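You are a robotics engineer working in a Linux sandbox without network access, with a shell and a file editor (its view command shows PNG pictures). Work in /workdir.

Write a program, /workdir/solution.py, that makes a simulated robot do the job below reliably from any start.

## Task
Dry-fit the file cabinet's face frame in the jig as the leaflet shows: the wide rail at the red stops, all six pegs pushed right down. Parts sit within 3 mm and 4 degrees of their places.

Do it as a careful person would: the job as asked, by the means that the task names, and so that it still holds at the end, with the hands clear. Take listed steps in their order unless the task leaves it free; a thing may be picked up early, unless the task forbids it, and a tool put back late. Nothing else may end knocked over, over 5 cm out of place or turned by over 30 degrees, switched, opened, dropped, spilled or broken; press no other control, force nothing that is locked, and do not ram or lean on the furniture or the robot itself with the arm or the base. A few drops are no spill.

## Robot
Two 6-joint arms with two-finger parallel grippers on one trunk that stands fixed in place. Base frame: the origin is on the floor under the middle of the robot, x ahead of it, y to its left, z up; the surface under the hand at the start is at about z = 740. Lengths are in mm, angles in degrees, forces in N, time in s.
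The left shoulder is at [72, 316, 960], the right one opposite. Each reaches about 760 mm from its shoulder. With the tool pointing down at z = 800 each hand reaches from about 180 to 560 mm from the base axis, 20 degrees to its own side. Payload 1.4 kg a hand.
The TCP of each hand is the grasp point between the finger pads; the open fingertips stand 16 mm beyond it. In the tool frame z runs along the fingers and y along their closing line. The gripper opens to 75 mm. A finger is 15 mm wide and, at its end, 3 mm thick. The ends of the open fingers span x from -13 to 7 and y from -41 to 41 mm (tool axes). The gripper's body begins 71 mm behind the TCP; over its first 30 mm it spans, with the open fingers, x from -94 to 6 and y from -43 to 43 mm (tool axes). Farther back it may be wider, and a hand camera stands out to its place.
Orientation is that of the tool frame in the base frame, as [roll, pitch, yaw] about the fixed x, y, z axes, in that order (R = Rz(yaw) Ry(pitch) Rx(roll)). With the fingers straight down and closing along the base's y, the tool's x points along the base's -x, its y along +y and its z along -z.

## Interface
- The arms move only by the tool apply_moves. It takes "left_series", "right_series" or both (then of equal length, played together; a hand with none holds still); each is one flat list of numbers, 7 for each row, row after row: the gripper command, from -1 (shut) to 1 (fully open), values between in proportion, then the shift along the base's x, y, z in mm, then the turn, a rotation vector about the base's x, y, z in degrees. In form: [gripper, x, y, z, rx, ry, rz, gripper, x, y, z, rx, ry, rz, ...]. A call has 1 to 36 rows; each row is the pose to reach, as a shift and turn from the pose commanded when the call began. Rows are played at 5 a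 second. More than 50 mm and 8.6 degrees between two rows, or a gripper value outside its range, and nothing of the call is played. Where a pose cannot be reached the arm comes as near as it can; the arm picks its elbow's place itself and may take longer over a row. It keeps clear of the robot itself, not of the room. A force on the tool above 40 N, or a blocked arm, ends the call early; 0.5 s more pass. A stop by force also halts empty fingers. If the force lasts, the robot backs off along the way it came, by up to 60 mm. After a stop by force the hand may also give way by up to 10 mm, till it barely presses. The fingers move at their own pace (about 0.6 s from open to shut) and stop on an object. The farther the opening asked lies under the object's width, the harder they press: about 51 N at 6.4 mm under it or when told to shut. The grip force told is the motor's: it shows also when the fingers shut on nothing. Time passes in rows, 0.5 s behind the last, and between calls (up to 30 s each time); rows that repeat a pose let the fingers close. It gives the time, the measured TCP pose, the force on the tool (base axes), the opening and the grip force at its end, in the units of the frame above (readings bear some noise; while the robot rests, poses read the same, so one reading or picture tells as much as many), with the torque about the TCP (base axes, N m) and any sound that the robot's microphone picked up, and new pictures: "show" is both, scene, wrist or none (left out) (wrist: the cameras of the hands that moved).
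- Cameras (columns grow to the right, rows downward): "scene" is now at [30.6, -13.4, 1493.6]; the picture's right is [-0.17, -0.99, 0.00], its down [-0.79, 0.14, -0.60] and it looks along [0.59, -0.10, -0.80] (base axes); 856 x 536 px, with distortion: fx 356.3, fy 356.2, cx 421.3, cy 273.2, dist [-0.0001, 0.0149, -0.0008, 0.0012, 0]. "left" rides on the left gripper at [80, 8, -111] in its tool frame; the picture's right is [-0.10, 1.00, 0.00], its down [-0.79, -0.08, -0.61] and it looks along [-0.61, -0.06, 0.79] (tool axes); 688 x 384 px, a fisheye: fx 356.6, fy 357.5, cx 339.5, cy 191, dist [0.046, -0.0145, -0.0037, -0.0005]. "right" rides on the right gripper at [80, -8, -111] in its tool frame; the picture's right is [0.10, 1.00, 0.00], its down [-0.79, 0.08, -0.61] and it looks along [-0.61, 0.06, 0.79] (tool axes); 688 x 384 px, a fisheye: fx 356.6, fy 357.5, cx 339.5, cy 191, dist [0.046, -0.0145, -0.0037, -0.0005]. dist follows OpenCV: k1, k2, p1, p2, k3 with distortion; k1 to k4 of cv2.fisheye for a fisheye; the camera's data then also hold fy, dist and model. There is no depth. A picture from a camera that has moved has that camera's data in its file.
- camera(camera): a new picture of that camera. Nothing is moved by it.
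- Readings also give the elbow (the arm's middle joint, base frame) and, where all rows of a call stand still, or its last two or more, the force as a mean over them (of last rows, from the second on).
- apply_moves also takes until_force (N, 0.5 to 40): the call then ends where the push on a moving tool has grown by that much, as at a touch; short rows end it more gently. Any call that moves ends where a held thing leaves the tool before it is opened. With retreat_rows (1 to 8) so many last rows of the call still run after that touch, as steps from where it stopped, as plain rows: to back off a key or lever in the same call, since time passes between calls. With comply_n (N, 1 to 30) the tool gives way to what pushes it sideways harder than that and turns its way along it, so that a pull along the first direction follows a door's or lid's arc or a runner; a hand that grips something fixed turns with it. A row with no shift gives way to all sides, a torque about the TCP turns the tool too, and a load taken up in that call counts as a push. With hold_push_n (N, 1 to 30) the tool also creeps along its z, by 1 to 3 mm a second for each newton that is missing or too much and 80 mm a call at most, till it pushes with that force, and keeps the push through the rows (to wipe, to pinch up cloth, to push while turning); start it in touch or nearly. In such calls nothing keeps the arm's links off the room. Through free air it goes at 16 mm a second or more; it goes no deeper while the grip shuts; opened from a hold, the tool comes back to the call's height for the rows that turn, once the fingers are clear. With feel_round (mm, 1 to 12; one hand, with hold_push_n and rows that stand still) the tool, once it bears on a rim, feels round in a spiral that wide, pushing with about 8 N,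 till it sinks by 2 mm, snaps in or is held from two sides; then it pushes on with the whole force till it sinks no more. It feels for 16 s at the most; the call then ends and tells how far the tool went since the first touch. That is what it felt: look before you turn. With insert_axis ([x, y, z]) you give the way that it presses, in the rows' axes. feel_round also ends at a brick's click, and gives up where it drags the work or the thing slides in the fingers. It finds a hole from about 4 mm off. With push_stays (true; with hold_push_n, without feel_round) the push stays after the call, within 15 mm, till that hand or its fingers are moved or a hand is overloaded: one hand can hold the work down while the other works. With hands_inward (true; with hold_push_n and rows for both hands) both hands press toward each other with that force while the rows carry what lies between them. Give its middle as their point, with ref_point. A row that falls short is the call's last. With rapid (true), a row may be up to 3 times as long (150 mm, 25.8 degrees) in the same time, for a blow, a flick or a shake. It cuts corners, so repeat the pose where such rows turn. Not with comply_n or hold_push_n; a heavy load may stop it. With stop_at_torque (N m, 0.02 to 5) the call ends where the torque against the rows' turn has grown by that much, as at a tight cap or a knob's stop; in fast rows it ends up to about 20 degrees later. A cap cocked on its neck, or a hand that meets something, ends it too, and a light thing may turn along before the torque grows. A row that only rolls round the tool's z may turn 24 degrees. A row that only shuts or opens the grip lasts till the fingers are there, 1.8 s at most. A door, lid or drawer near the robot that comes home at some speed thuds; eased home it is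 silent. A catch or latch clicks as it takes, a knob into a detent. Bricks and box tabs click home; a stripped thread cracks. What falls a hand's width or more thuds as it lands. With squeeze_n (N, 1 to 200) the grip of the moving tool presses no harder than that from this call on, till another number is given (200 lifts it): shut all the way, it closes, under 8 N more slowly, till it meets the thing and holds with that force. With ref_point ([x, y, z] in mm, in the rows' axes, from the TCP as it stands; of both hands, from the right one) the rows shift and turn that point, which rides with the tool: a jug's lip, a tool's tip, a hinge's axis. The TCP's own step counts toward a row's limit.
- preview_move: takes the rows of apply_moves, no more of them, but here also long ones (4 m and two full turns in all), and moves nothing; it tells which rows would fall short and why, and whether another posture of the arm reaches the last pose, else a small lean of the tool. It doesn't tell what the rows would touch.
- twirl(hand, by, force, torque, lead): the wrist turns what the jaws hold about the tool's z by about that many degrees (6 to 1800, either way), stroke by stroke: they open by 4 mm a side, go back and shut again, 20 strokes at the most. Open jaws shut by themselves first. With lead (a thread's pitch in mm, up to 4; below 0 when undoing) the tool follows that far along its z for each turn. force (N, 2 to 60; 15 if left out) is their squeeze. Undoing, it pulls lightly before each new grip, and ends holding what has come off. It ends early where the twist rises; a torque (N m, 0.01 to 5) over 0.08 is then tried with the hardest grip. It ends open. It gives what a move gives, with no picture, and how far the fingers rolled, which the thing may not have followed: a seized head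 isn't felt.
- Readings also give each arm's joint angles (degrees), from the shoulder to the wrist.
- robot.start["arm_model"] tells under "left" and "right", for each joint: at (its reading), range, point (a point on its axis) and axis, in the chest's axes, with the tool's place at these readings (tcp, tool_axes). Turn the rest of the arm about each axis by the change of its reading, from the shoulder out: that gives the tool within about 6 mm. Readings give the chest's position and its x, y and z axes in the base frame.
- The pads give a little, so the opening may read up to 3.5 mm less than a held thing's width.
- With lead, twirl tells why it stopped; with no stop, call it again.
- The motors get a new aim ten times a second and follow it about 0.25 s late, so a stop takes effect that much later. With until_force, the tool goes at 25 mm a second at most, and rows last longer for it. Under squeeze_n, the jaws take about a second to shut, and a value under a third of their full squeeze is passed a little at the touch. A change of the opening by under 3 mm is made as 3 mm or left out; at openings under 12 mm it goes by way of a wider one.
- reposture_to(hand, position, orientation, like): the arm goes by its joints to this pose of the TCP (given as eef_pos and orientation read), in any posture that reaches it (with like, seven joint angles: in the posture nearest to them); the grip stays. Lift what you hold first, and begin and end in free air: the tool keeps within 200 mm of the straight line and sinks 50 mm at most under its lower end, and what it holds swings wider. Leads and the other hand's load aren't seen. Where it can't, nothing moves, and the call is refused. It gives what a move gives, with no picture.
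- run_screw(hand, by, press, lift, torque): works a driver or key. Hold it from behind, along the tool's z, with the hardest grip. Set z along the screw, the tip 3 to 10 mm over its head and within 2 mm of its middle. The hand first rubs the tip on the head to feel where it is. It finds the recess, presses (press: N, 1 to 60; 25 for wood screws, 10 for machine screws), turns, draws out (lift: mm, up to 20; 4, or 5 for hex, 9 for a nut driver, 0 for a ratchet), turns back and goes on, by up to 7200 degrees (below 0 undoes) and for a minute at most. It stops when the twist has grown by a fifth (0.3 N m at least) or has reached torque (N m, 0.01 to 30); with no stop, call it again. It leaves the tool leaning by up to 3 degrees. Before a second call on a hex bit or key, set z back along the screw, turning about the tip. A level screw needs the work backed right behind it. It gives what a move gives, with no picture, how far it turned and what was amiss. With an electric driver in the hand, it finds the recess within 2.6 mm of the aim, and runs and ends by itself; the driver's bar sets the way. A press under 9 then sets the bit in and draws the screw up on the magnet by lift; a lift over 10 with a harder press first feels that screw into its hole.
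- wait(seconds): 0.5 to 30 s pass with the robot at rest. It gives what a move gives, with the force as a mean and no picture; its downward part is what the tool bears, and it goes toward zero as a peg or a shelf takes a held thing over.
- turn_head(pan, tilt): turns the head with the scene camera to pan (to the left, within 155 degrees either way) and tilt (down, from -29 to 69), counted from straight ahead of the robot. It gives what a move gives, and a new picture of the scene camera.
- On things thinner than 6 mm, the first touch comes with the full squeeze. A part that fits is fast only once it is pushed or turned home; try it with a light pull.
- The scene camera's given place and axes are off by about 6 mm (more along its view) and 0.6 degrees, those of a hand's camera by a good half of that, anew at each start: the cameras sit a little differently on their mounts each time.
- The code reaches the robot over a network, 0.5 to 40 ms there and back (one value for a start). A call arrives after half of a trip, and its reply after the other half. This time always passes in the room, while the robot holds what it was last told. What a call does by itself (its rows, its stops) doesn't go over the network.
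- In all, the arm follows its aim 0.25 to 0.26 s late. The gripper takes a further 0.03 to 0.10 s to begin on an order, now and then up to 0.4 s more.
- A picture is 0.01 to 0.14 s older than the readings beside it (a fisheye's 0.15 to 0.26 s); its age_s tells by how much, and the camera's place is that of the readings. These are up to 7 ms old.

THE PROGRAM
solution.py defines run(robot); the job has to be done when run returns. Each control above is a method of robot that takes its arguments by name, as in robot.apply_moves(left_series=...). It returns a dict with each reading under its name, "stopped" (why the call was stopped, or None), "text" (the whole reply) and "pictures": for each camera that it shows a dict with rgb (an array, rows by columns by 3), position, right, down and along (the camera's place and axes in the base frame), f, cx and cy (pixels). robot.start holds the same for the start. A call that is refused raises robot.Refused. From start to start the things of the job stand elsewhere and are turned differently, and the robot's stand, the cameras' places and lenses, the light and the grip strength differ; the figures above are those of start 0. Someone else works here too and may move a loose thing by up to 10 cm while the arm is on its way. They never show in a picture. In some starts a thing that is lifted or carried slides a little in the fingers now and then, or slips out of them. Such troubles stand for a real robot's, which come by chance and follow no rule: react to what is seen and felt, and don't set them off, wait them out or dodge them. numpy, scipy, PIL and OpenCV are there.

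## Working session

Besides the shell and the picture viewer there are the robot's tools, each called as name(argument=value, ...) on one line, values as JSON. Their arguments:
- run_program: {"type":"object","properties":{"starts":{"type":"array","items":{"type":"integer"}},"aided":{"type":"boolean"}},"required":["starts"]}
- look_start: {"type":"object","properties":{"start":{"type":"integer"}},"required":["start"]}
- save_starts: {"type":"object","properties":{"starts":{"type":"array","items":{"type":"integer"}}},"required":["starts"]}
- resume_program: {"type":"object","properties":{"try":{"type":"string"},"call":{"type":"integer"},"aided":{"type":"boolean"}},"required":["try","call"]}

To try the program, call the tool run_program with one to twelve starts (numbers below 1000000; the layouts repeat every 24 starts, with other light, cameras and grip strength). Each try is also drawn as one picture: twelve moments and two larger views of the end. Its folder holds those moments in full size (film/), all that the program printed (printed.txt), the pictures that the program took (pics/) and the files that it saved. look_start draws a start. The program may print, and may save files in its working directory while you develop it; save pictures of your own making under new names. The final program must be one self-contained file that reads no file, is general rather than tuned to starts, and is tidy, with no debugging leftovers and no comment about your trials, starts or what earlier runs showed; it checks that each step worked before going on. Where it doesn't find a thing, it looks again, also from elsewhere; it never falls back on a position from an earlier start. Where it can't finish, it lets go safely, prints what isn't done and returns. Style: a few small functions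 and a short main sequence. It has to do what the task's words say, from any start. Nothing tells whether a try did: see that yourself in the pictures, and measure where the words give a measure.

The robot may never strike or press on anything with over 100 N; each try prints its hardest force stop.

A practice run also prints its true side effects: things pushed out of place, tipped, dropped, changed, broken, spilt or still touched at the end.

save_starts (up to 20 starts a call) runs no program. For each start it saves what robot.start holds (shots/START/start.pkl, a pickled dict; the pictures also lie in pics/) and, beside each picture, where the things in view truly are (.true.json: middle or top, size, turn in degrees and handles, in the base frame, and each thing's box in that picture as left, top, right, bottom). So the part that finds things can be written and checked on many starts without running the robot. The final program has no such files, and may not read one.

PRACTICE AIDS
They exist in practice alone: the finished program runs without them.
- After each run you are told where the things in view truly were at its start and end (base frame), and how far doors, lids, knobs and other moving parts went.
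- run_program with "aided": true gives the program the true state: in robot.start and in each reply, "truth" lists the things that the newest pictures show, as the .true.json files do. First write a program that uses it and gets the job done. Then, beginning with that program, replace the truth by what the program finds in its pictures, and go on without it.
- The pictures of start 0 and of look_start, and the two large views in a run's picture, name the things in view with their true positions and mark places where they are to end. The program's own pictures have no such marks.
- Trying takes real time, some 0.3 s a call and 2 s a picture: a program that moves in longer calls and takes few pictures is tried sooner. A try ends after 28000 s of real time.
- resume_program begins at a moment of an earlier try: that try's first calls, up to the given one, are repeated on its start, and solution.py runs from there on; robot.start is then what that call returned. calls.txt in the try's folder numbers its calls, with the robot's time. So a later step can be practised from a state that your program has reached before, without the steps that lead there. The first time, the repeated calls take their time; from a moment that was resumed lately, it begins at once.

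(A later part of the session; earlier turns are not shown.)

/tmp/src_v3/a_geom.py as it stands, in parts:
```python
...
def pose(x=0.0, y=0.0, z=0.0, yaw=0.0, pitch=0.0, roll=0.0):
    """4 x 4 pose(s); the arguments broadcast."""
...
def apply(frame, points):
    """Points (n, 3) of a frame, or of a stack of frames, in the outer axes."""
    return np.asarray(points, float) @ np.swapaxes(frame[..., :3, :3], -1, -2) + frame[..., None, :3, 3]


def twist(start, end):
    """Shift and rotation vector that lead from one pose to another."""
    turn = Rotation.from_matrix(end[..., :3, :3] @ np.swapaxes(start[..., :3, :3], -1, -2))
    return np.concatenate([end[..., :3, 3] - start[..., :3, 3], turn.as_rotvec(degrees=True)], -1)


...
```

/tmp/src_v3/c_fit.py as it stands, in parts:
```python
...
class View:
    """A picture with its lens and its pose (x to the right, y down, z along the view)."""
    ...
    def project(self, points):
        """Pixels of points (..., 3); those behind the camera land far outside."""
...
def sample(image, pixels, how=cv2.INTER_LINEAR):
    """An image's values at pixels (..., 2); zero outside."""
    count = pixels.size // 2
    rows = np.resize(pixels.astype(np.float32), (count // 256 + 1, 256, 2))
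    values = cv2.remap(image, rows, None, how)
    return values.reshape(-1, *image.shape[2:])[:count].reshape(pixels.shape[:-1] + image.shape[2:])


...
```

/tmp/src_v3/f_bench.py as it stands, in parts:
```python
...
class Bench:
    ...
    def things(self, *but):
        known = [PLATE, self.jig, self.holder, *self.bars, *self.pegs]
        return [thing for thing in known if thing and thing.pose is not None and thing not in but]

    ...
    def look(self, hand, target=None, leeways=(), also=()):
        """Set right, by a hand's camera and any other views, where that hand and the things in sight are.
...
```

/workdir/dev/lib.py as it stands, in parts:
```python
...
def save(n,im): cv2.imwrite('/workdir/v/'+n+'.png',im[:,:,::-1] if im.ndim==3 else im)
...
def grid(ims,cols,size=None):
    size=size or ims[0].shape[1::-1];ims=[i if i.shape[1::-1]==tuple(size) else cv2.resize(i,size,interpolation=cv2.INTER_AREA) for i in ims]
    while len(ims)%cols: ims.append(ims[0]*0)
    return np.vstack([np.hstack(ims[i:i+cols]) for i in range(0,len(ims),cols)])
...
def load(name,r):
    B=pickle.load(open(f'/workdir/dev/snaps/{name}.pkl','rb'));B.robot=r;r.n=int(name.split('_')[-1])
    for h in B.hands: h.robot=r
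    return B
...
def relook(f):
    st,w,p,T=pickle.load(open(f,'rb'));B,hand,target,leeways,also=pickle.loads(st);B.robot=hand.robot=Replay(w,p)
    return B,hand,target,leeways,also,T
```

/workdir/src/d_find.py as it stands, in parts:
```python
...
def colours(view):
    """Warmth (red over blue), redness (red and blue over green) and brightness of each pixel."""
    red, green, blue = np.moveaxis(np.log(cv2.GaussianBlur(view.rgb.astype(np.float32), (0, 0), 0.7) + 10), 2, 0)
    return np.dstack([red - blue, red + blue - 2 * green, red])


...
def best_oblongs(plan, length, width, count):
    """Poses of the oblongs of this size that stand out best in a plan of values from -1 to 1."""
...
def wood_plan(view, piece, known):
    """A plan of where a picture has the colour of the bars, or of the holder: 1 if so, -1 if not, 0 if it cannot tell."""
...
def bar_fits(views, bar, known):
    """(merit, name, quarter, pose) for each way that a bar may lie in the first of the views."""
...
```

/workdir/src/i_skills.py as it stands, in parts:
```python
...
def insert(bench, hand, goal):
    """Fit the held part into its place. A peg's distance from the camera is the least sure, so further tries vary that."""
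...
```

View /workdir/v/a.png

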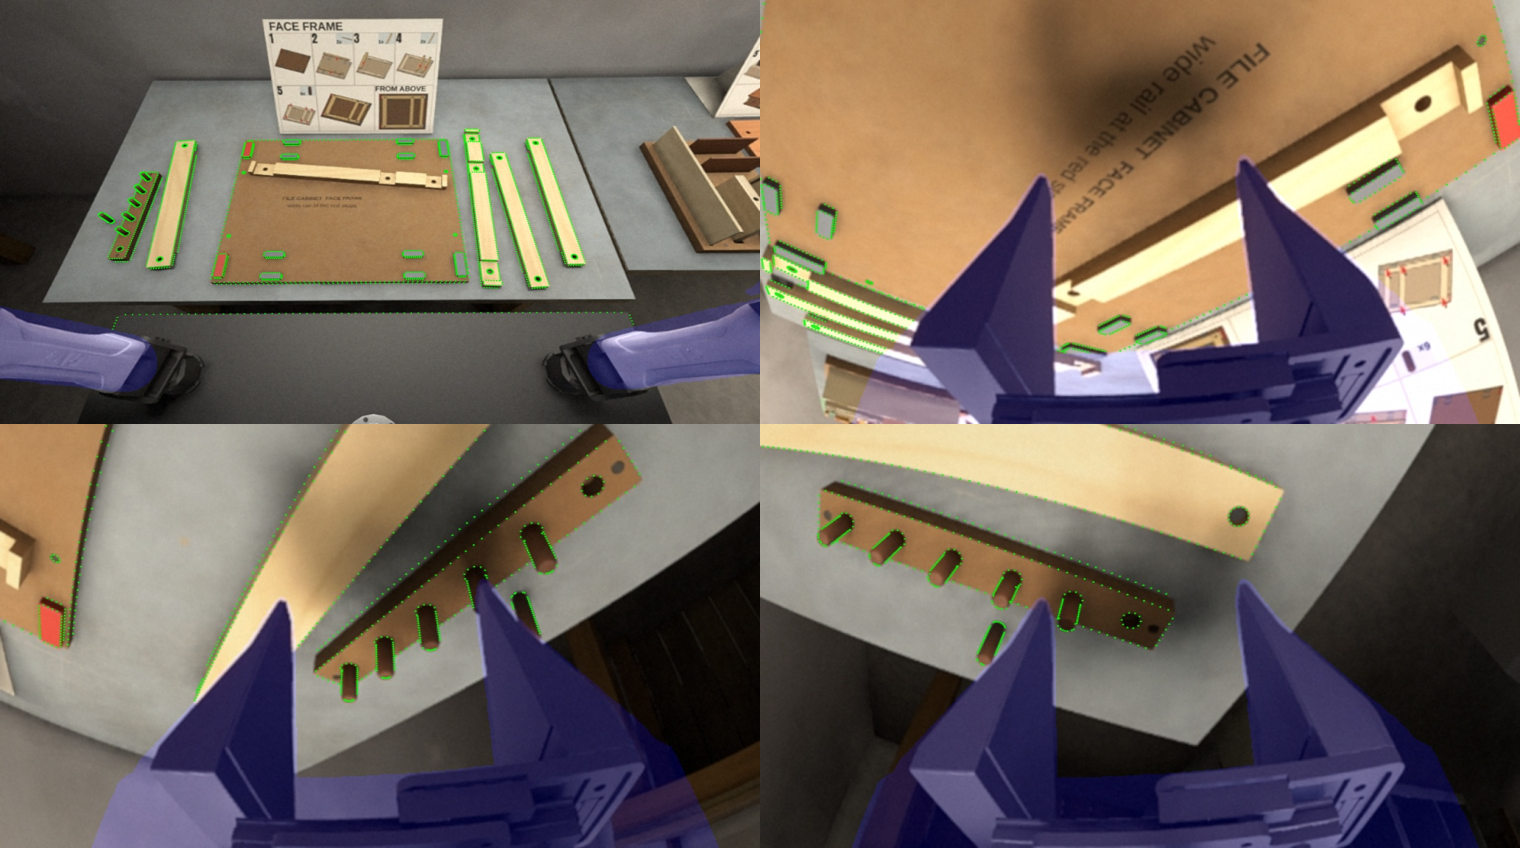

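```bash
cd /workdir; cat > /tmp/t13.py <<'E'
import sys; sys.path.insert(0,'/workdir/dev')
import lib; from lib import *
import json
lib.show=lambda *a:None
def scene_view(B,d,n):
    fs=sorted(f for f in glob.glob(d+'/pics/*_scene.png') if int(os.path.basename(f)[:3])<=n);f=fs[-1]
    j=json.load(open(f[:-3]+'json'));j['rgb']=cv2.imread(f)[:,:,::-1].copy()
    v=View(j);v.pose,v.tint=B.head,B.tint
    return v,f
if __name__=='__main__':
    d=sys.argv[1]
    B,hand,target,lee,also,T=relook(f'{d}/look{int(sys.argv[2]):03d}.pkl');near=B.look(hand)
    sc,f=scene_view(B,d,int(sys.argv[3]));print(f)
    bar=[b for b in B.bars if b.pose is None][0];known=B.things();ims=[]
    for v in (sc,near):
        plan_=wood_plan(v,bar,known);ims.append(np.uint8(np.dstack([plan_*100+120]*3))[::-1,::-1])
        print([twist(np.eye(4),o)[[0,1,5]] for o in best_oblongs(plan_,2*bar.high[0,0],38,5)])
    save('a',grid(ims,2))
    for vs in ([sc],[near,sc],[sc,near]):
        t=time.time();print([(round(m,2),q,twist(np.eye(4),p)) for m,n,q,p in bar_fits(vs,bar,known)],time.time()-t)
E
ls runs/028_start20/pics | grep scene.png | head; python /tmp/t13.py runs/028_start20 8 53
```

```text
000_scene.png
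005_scene.png
006_scene.png
024_scene.png
039_scene.png
053_scene.png
057_scene.png
133_scene.png
146_scene.png
160_scene.png
 anchors 0.91 339.37 
look left [0.36 -1.13 0.9 0.55 -2.05 -0.52] jig 0.89/245 stile 0.95/49 narrow 0.95/27 narrow 0.91/18
runs/028_start20/pics/053_scene.png
[array([ 609.05, -800.84,   -8.81]), array([ 447.25, -805.21,   11.37]), array([564.21,  -9.19,  82.68])]
[array([923.9 , 209.08,  23.05])]
[] 3.687999963760376
[] 4.830790281295776
[] 4.912593364715576
```

View /workdir/v/a.png

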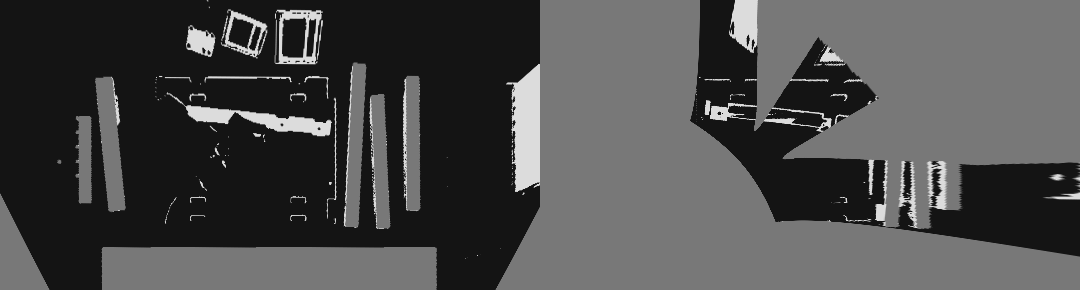

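```bash
cd /workdir; python /tmp/t13.py runs/028_start20 8 57; python - <<'E'
import sys; sys.path.insert(0,'/workdir/dev');sys.path.insert(0,'/tmp')
from t13 import *
B,hand,*_=relook('runs/028_start20/look008.pkl');near=B.look(hand);sc,f=scene_view(B,'runs/028_start20',57)
P=apply(pose(563.5,63,752.5,-96),[(x,0,19) for x in (-160,-120,-80,0,50,160)]+[(x,-60,0) for x in (-160,0,160)])
for v in (sc,near): print(v.tint);print(np.c_[sample(np.float32(v.rgb),v.project(P)),sample(np.float32(colours(v)-v.tint),v.project(P))])
E
```

```text
 anchors 0.91 339.37 
look left [0.36 -1.13 0.9 0.55 -2.05 -0.52] jig 0.89/245 stile 0.95/49 narrow 0.95/27 narrow 0.91/18
runs/028_start20/pics/057_scene.png
[array([569.57,  65.1 ,  83.77]), array([ 588.26, -791.6 ,  -10.74]), array([ 446.87, -805.24,   11.12])]
[array([923.9 , 209.08,  23.05])]
[] 2.4430551528930664
[] 4.749021291732788
[] 3.388371467590332
 anchors 0.91 339.37 
look left [0.36 -1.13 0.9 0.55 -2.05 -0.52] jig 0.89/245 stile 0.95/49 narrow 0.95/27 narrow 0.91/18
[ 0.62 -0.12  5.17]
[[242.51 214.01 158.86  -0.21  -0.05   0.36]
 [244.69 217.47 161.    -0.22  -0.05   0.37]
 [241.31 211.   152.53  -0.19  -0.06   0.36]
 [251.04 223.52 167.66  -0.23  -0.05   0.39]
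 [248.46 218.67 163.02  -0.21  -0.05   0.38]
 [255.   238.12 181.25  -0.29  -0.07   0.4 ]
 [154.76 119.2   77.62   0.    -0.01  -0.06]
 [166.7  128.38  87.64  -0.02   0.01  -0.  ]
 [173.6  132.75  89.01  -0.    -0.     0.04]]
[ 0.65 -0.11  5.44]
[[255.   255.   206.19  -0.44  -0.09   0.14]
 [255.   255.   212.94  -0.47  -0.06   0.14]
 [ 69.07  51.42  32.53  -0.03   0.    -1.07]
 [254.97 255.   206.78  -0.45  -0.09   0.14]
 [254.99 255.   201.54  -0.43  -0.11   0.14]
 [ 62.26  50.11  38.26  -0.25   0.07  -1.15]
 [188.25 141.63  93.66   0.    -0.01  -0.15]
 [195.29 148.38  97.29   0.    -0.02  -0.12]
 [ 39.41  29.34  21.17  -0.19   0.09  -1.55]]
```

View /workdir/v/a.png

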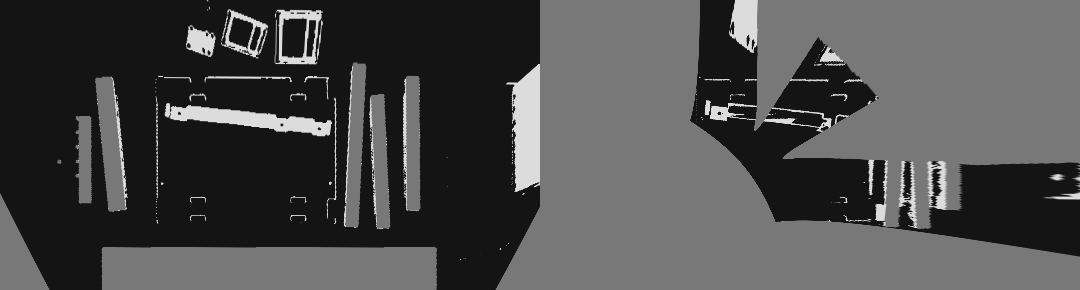

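```bash
cd /workdir; wc -l src/*; cat dev/stub.py; ls runs | tail -20; cat src/d_find.py
```

```text
  117 src/a_geom.py
  183 src/b_shapes.py
  204 src/c_fit.py
  223 src/d_find.py
  130 src/e_hand.py
   88 src/f_bench.py
  180 src/g_plan.py
   59 src/h_frame.py
  256 src/i_skills.py
  125 src/j_main.py
 1565 total
import sys; sys.path.insert(0,'/workdir/dev')
from lib import *
026_start23
026_start29
026_start41
026_start47
026_start53
026_start65
026_start71
026_start95
027_start10
027_start11
027_start14
027_start15
027_start18
027_start9
028_start0
028_start13
028_start16
028_start20
028_start21
028_start22


# ---------------------------------------------------------------- finding things

CELL = 3.0
GRID = np.moveaxis(np.mgrid[60:930:CELL, -810:810:CELL], 0, -1)


def colours(view):
    """Warmth (red over blue), redness (red and blue over green) and brightness of each pixel."""
    red, green, blue = np.moveaxis(np.log(cv2.GaussianBlur(view.rgb.astype(np.float32), (0, 0), 0.7) + 10), 2, 0)
    return np.dstack([red - blue, red + blue - 2 * green, red])


def board_colour(view, jig, bodies):
    """The colour of the jig's board in this picture; all other colours are counted from it."""
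    spots = apply(jig.pose, [(x, y, 0) for x in range(-140, 141, 20) for y in range(-260, 261, 20)])
    return np.median(sample(colours(view), view.project(spots[view.sees(spots, bodies)])), 0)


def from_above(view, image, z):
    """An image laid out on the grid at this height."""
    return sample(np.float32(image), view.project(np.dstack([GRID, np.full(GRID.shape[:2], z)])))


def find_jig(view):
    """The jig, by its two red stops. Also sets the view's pose right."""
    red = np.uint8(from_above(view, colours(view)[..., 1] > 0.4, TABLE + BOARD + STOP) > 0.5)
    _, _, sizes, centres = cv2.connectedComponentsWithStats(red)
    spots = GRID[0, 0] + CELL * centres[1:, ::-1][sizes[1:, 4] > 25]
    told = view.pose
    for a, b in itertools.permutations(spots, 2):
        if abs(norm(a - b) - 2 * STILE_X) < 40:
            jig, view.pose = make_jig(), told
            jig.pose = pose(*(a + b) / 2, TABLE + BOARD, np.degrees(np.arctan2(*(a - b)[::-1]))) @ pose(y=-256.5)
            fit([view], [jig], [own_slack(jig, [10, 10, 0, 0, 0, 1.5])], 2, [PLATE])
            slack = own_slack(view, [5, 5, 8, 0.5, 0.5, 0.5], jig.pose)
            if fit([view], [jig], [slack], 2, [PLATE])[jig][0] > 0.7:
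                fit([view], [PLATE], [Slack([view, jig], np.diag([8, 0, 0, 0, 0, 0.5])[:, [0, 5]])], 2)
                return jig
    view.pose = told
    return None


def find_leaflet(view, jig):
    """The leaflet as an obstacle, by the lower corners of its white face; else all the room behind the jig."""
    warmth, _, light = np.moveaxis(colours(view) - view.tint, 2, 0)
    white = np.uint8(from_above(view, (light > 0.1) & (np.abs(warmth + 0.43) < 0.13), TABLE) > 0.5)
    _, labels, sizes, _ = cv2.connectedComponentsWithStats(white)
    at, half = jig.pose @ pose(235, z=-BOARD), 300
    for label in 1 + np.nonzero(sizes[1:, 4] > 500)[0]:
        cells = GRID[labels == label]
        a, b = (cells[np.argmax(cells @ way)] for way in ([-1, 0.3], [-1, -0.3]))
        if abs(norm(a - b) - 420) < 25 and abs(a[1] + b[1] - 2 * jig.pose[1, 3]) < 400:
            at, half = pose(*(a + b) / 2, TABLE, np.degrees(np.arctan2(*(a - b)[::-1])) - 90), norm(a - b) / 2 + 3
    return Body("leaflet", [(0, 200, -half, half, 0, 300)], [], at @ pose(pitch=27))


def best_oblongs(plan, length, width, count):
    """Poses of the oblongs of this size that stand out best in a plan of values from -1 to 1."""
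    rows, columns = np.nonzero(cv2.blur(plan, (5, 5)) > 0.7)
    if not len(rows):
        return []
    inside = [(u * length / 2, v * width / 4, 0) for u in np.linspace(-0.97, 0.97, 21) for v in (-1, 1)]
    around = [(u * length / 2, v * (width / 2 + 6), 0) for u in np.linspace(-1, 1, 7) for v in (-1, 1)]
    around += [(u * (length / 2 + 6), 0, 0) for u in (-1, 1)]
    rng, found = np.random.default_rng(0), []

    def scores(guesses):
        cells = (apply(pose(*guesses.T[:2], 0, guesses[:, 2]), inside + around)[..., :2] - GRID[0, 0]) / CELL
        within, beside = np.split(sample(plan, cells[..., ::-1]), [len(inside)], 1)
        return np.minimum(within, 2 * within).mean(1) - 0.6 * np.maximum(beside, 0).mean(1)

    picks = rng.integers(len(rows), size=20000)
    guesses = np.c_[GRID[rows[picks], columns[picks]], rng.uniform(-90, 90, len(picks))]
    rated = scores(guesses)
    while len(found) < count and rated.max() > 0.15:
        best = guesses[rated.argmax()]
        for scale in (1, 0.5, 0.25, 0.12):
            near = pose(*best[:2], 0, best[2]) @ pose(*(rng.normal(size=(3, 400)) * scale * [[40], [5], [0]]))
            near = np.vstack([best, np.c_[near[:, :2, 3], best[2] + rng.normal(size=400) * scale * 2]])
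            best = near[scores(near).argmax()]
        found.append(pose(*best[:2], TABLE, best[2]))
        local = apply(inv(found[-1]), guesses * [1, 1, 0])
        rated[(np.abs(local[:, 0]) < length / 2) & (np.abs(local[:, 1]) < width / 2 + 5)] = 0
    return found


def floor_under(spots, bodies):
    """The height of what lies at each of these places (n, 2)."""
    floor = np.full(len(spots), TABLE)
    for body in bodies:
        local = apply(inv(body.pose), np.c_[spots, np.full(len(spots), body.pose[2, 3])])
        for low, high in zip(body.low, body.high):
            inside = ((local[:, :2] > low[:2]) & (local[:, :2] < high[:2])).all(1)
            floor[inside] = np.maximum(floor[inside], body.pose[2, 3] + high[2])
    return floor


def at_rest(bar, level, bodies):
    """The pose that a bar settles into when it is let down from a level one."""
    under = np.array([(x, y, low[2]) for low, high in zip(bar.low, bar.high)
                      for x in np.linspace(low[0], high[0], 50) for y in (low[1], 0, high[1])])
    floor = floor_under(apply(level, under)[:, :2], [body for body in bodies if body is not PLATE]) - under[:, 2]
    z, *slopes = linprog([1, 0, 0], -np.c_[np.ones(len(under)), under[:, :2]], -floor, bounds=(None, None)).x
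    return raised(level, z - level[2, 3]) @ pose(0, 0, 0, 0, *np.degrees(np.arctan(slopes)) * [-1, 1])


def wood_plan(view, piece, known):
    """A plan of where a picture has the colour of the bars, or of the holder: 1 if so, -1 if not, 0 if it cannot tell."""
    warmth, redness, light = np.moveaxis(colours(view) - view.tint, 2, 0)
    if piece.name == "holder":
        wood = (np.abs(warmth) < 0.25) & (light < 0.05)
    else:
        wood = (warmth > -0.4) & (warmth + redness < -0.1) & (light > -0.5)
    values = np.int16(np.where(wood, 1, -1) * view.clear)
    for body in known:
        if body.name != "jig" or piece.name == "holder":
            view.paint(values, body, 0)
    return from_above(view, values, TABLE + THICK)


def lying_guesses(eye, bar, oblong, known):
    """Guesses (pose, sigmas) for a bar that the eye sees as this oblong: flat on the table or board, or at rest on other things."""
    flat, slanted = [], []
    for floor in TABLE + np.array([0, BOARD, BOARD + THICK]):
        rise = floor + 0.7 * bar.high[:, 2].max() - TABLE - THICK
        level = pose(*(eye - oblong[:3, 3])[:2] * rise / (eye[2] - TABLE - THICK), floor - TABLE) @ oblong
        rest = at_rest(bar, level, known)
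        if floor_under(level[None, :2, 3], [body for body in known if body.name == "jig"]) == floor:
            flat.append((level, [12, 6, 0, 0, 0, 1]))
        if abs(rest[2, 3] - floor) < 11 and (floor > TABLE + BOARD or not np.allclose(rest, level, atol=1e-3)):
            slanted.append((rest, [12, 6, 4, 5, 1, 1.5]))
    return flat + slanted


def bar_fits(views, bar, known):
    """(merit, name, quarter, pose) for each way that a bar may lie in the first of the views."""
    eye, fits = views[0].pose[:3, 3], []
    oblongs = best_oblongs(wood_plan(views[0], bar, known), 2 * bar.high[0, 0], 38, 5)
    oblongs += [] if bar.last is None else [pose(*bar.last[:2, 3], TABLE, yaw_of(bar.last))]
    for oblong, quarter in itertools.product(oblongs, range(1 if bar.last is None else 4)):
        bar.lay(quarter)
        guesses = [guess for turn in ((0, 180) if bar.name == "stile" else (0,))
                   for guess in lying_guesses(eye, bar, oblong @ pose(yaw=turn), known)]
        share, found = best_fit(views, bar, guesses, known)
        if share > 0.66:
            fits.append((share - 0.01 * (quarter > 0) - 0.03 * (found[2, 2] < 0.99999), bar.name, quarter, found))
    bar.pose = None
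    return fits


def find_bars(views, lost, known):
    """Set the poses of lost bars. Where several explain the same wood, the one that fits best gets it."""
    fits = [entry for bar in {bar.name: bar for bar in lost}.values() for entry in bar_fits(views, bar, known)]
    placed = [body for body in known if isinstance(body, Bar)]
    for merit, name, quarter, found in sorted(fits, key=lambda entry: -entry[0]):
        bar = next((bar for bar in lost if bar.name == name and bar.pose is None), None)
        axis = apply(found, [(x, 0, LAP) for x in range(-160, 161, 40)])
        if bar and all(np.median(other.distance(axis)) > 10 for other in placed):
            bar.lay(quarter)
            bar.pose = found
            placed.append(bar)
            log("find_bar", name, merit, quarter, twist(np.eye(4), found), "rivals", [(n[:4], q, round(float(m), 2)) for m, n, q, f in fits if norm(f[:3, 3] - found[:3, 3]) < 60])


def find_holder(view, holder, known):
    oblongs = best_oblongs(wood_plan(view, holder, known), 2 * holder.high[0, 0], holder.width, 5)
    share, found = best_fit([view], holder, [(oblong, [12, 5, 0, 0, 0, 1]) for oblong in oblongs], known)
    log("find_holder", share)
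    holder.pose = found if share > 0.66 else None


def peg_marks(view):
    """1 where a picture has the pegs' colour, -1 where it has not, 0 where it cannot tell."""
    warmth, redness, _ = np.moveaxis(colours(view) - view.tint, 2, 0)
    walnut = (warmth > -0.3) & (cv2.blur(redness, (3, 3)) > 0.085) & (cv2.dilate(redness, np.ones((5, 5))) < 0.4)
    return np.where(walnut, 1, -1).astype(np.float32) * view.clear


def strike_out(peg, views, marks):
    """Clear the marks that a known peg accounts for."""
    for view, mark in zip(views, marks):
        for x, y in ((7, 0), (0, 7), (5, 5), (5, -5)):
            view.fill(mark, apply(peg.pose, [(x, y, 21), (-x, -y, 21), (-x, -y, -21), (x, y, -21)]), 0)


def peg_guesses(views, marks, known, sockets, area):
    """Poses that a peg may have, in a socket, standing or lying, and how much each kind is favoured."""
    spots = GRID[area]
    seeds = [sample(mark, view.project(np.c_[spots, np.full(len(spots), TABLE + z)])) > 0.5
             for view, mark in zip(views, marks) for z in (6, 20, 38)]
    spots = spots[np.any(seeds, 0)]
    floor = floor_under(spots, [body for body in known if body is not PLATE])
    lying = pose(*spots.T[..., None], floor[:, None] + PEG_RADIUS, np.arange(0, 180, 15), 90).reshape(-1, 4, 4)
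    standing = pose(*spots.T, floor + PEG_LENGTH / 2)
    return np.concatenate([sockets, standing, lying]), np.repeat([0.2, 0.1, 0], [len(sockets), len(standing), len(lying)])


def find_pegs(views, known, sockets, area, count):
    """Up to so many further pegs in the sockets (poses) or in an area of the grid, the surest first."""
    marks, found = [peg_marks(view) for view in views], []
    for peg in (body for body in known if body.name == "peg"):
        strike_out(peg, views, marks)
    guesses, liking = peg_guesses(views, marks, known, sockets, area)
    axes = apply(guesses, [(0, 0, z) for z in np.linspace(-17, 17, 6)])
    likely = np.any([sample(mark, view.project(axes[:, 2:5])).sum(1) > 1 for view, mark in zip(views, marks)], 0)
    guesses, liking, axes = guesses[likely], liking[likely], axes[likely]
    pixels = [view.project(axes) for view in views]
    shown = [view.sees(axes.reshape(-1, 3), known).reshape(axes.shape[:2]) for view in views]
    for _ in range(40 if len(guesses) else 0):
        score = sum(sample(*pair) * seen for *pair, seen in zip(marks, pixels, shown)).sum(1) / (sum(shown).sum(1) + 3)
        best = np.argmax(score + liking)
        if score[best] + liking[best] < 0.35 or len(found) == count:
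            break
        peg = Peg(guesses[best])
        share, amount = fit(views, [peg], [own_slack(peg, [2.5, 2.5, 0.5, 0, 0, 8], pose(*peg.pose[:3, 3]))], 1, known + found)[peg]
        log("  peg?", peg.pose[:3, 3], peg.pose[2, 2], score[best], share, amount)
        if share > 0.6 and amount > 4:
            found.append(peg)
            strike_out(peg, views, marks)
        liking[norm(guesses[:, :2, 3] - guesses[best, :2, 3], axis=1) < (10 if peg in found else 5)] = -9
    return found
```

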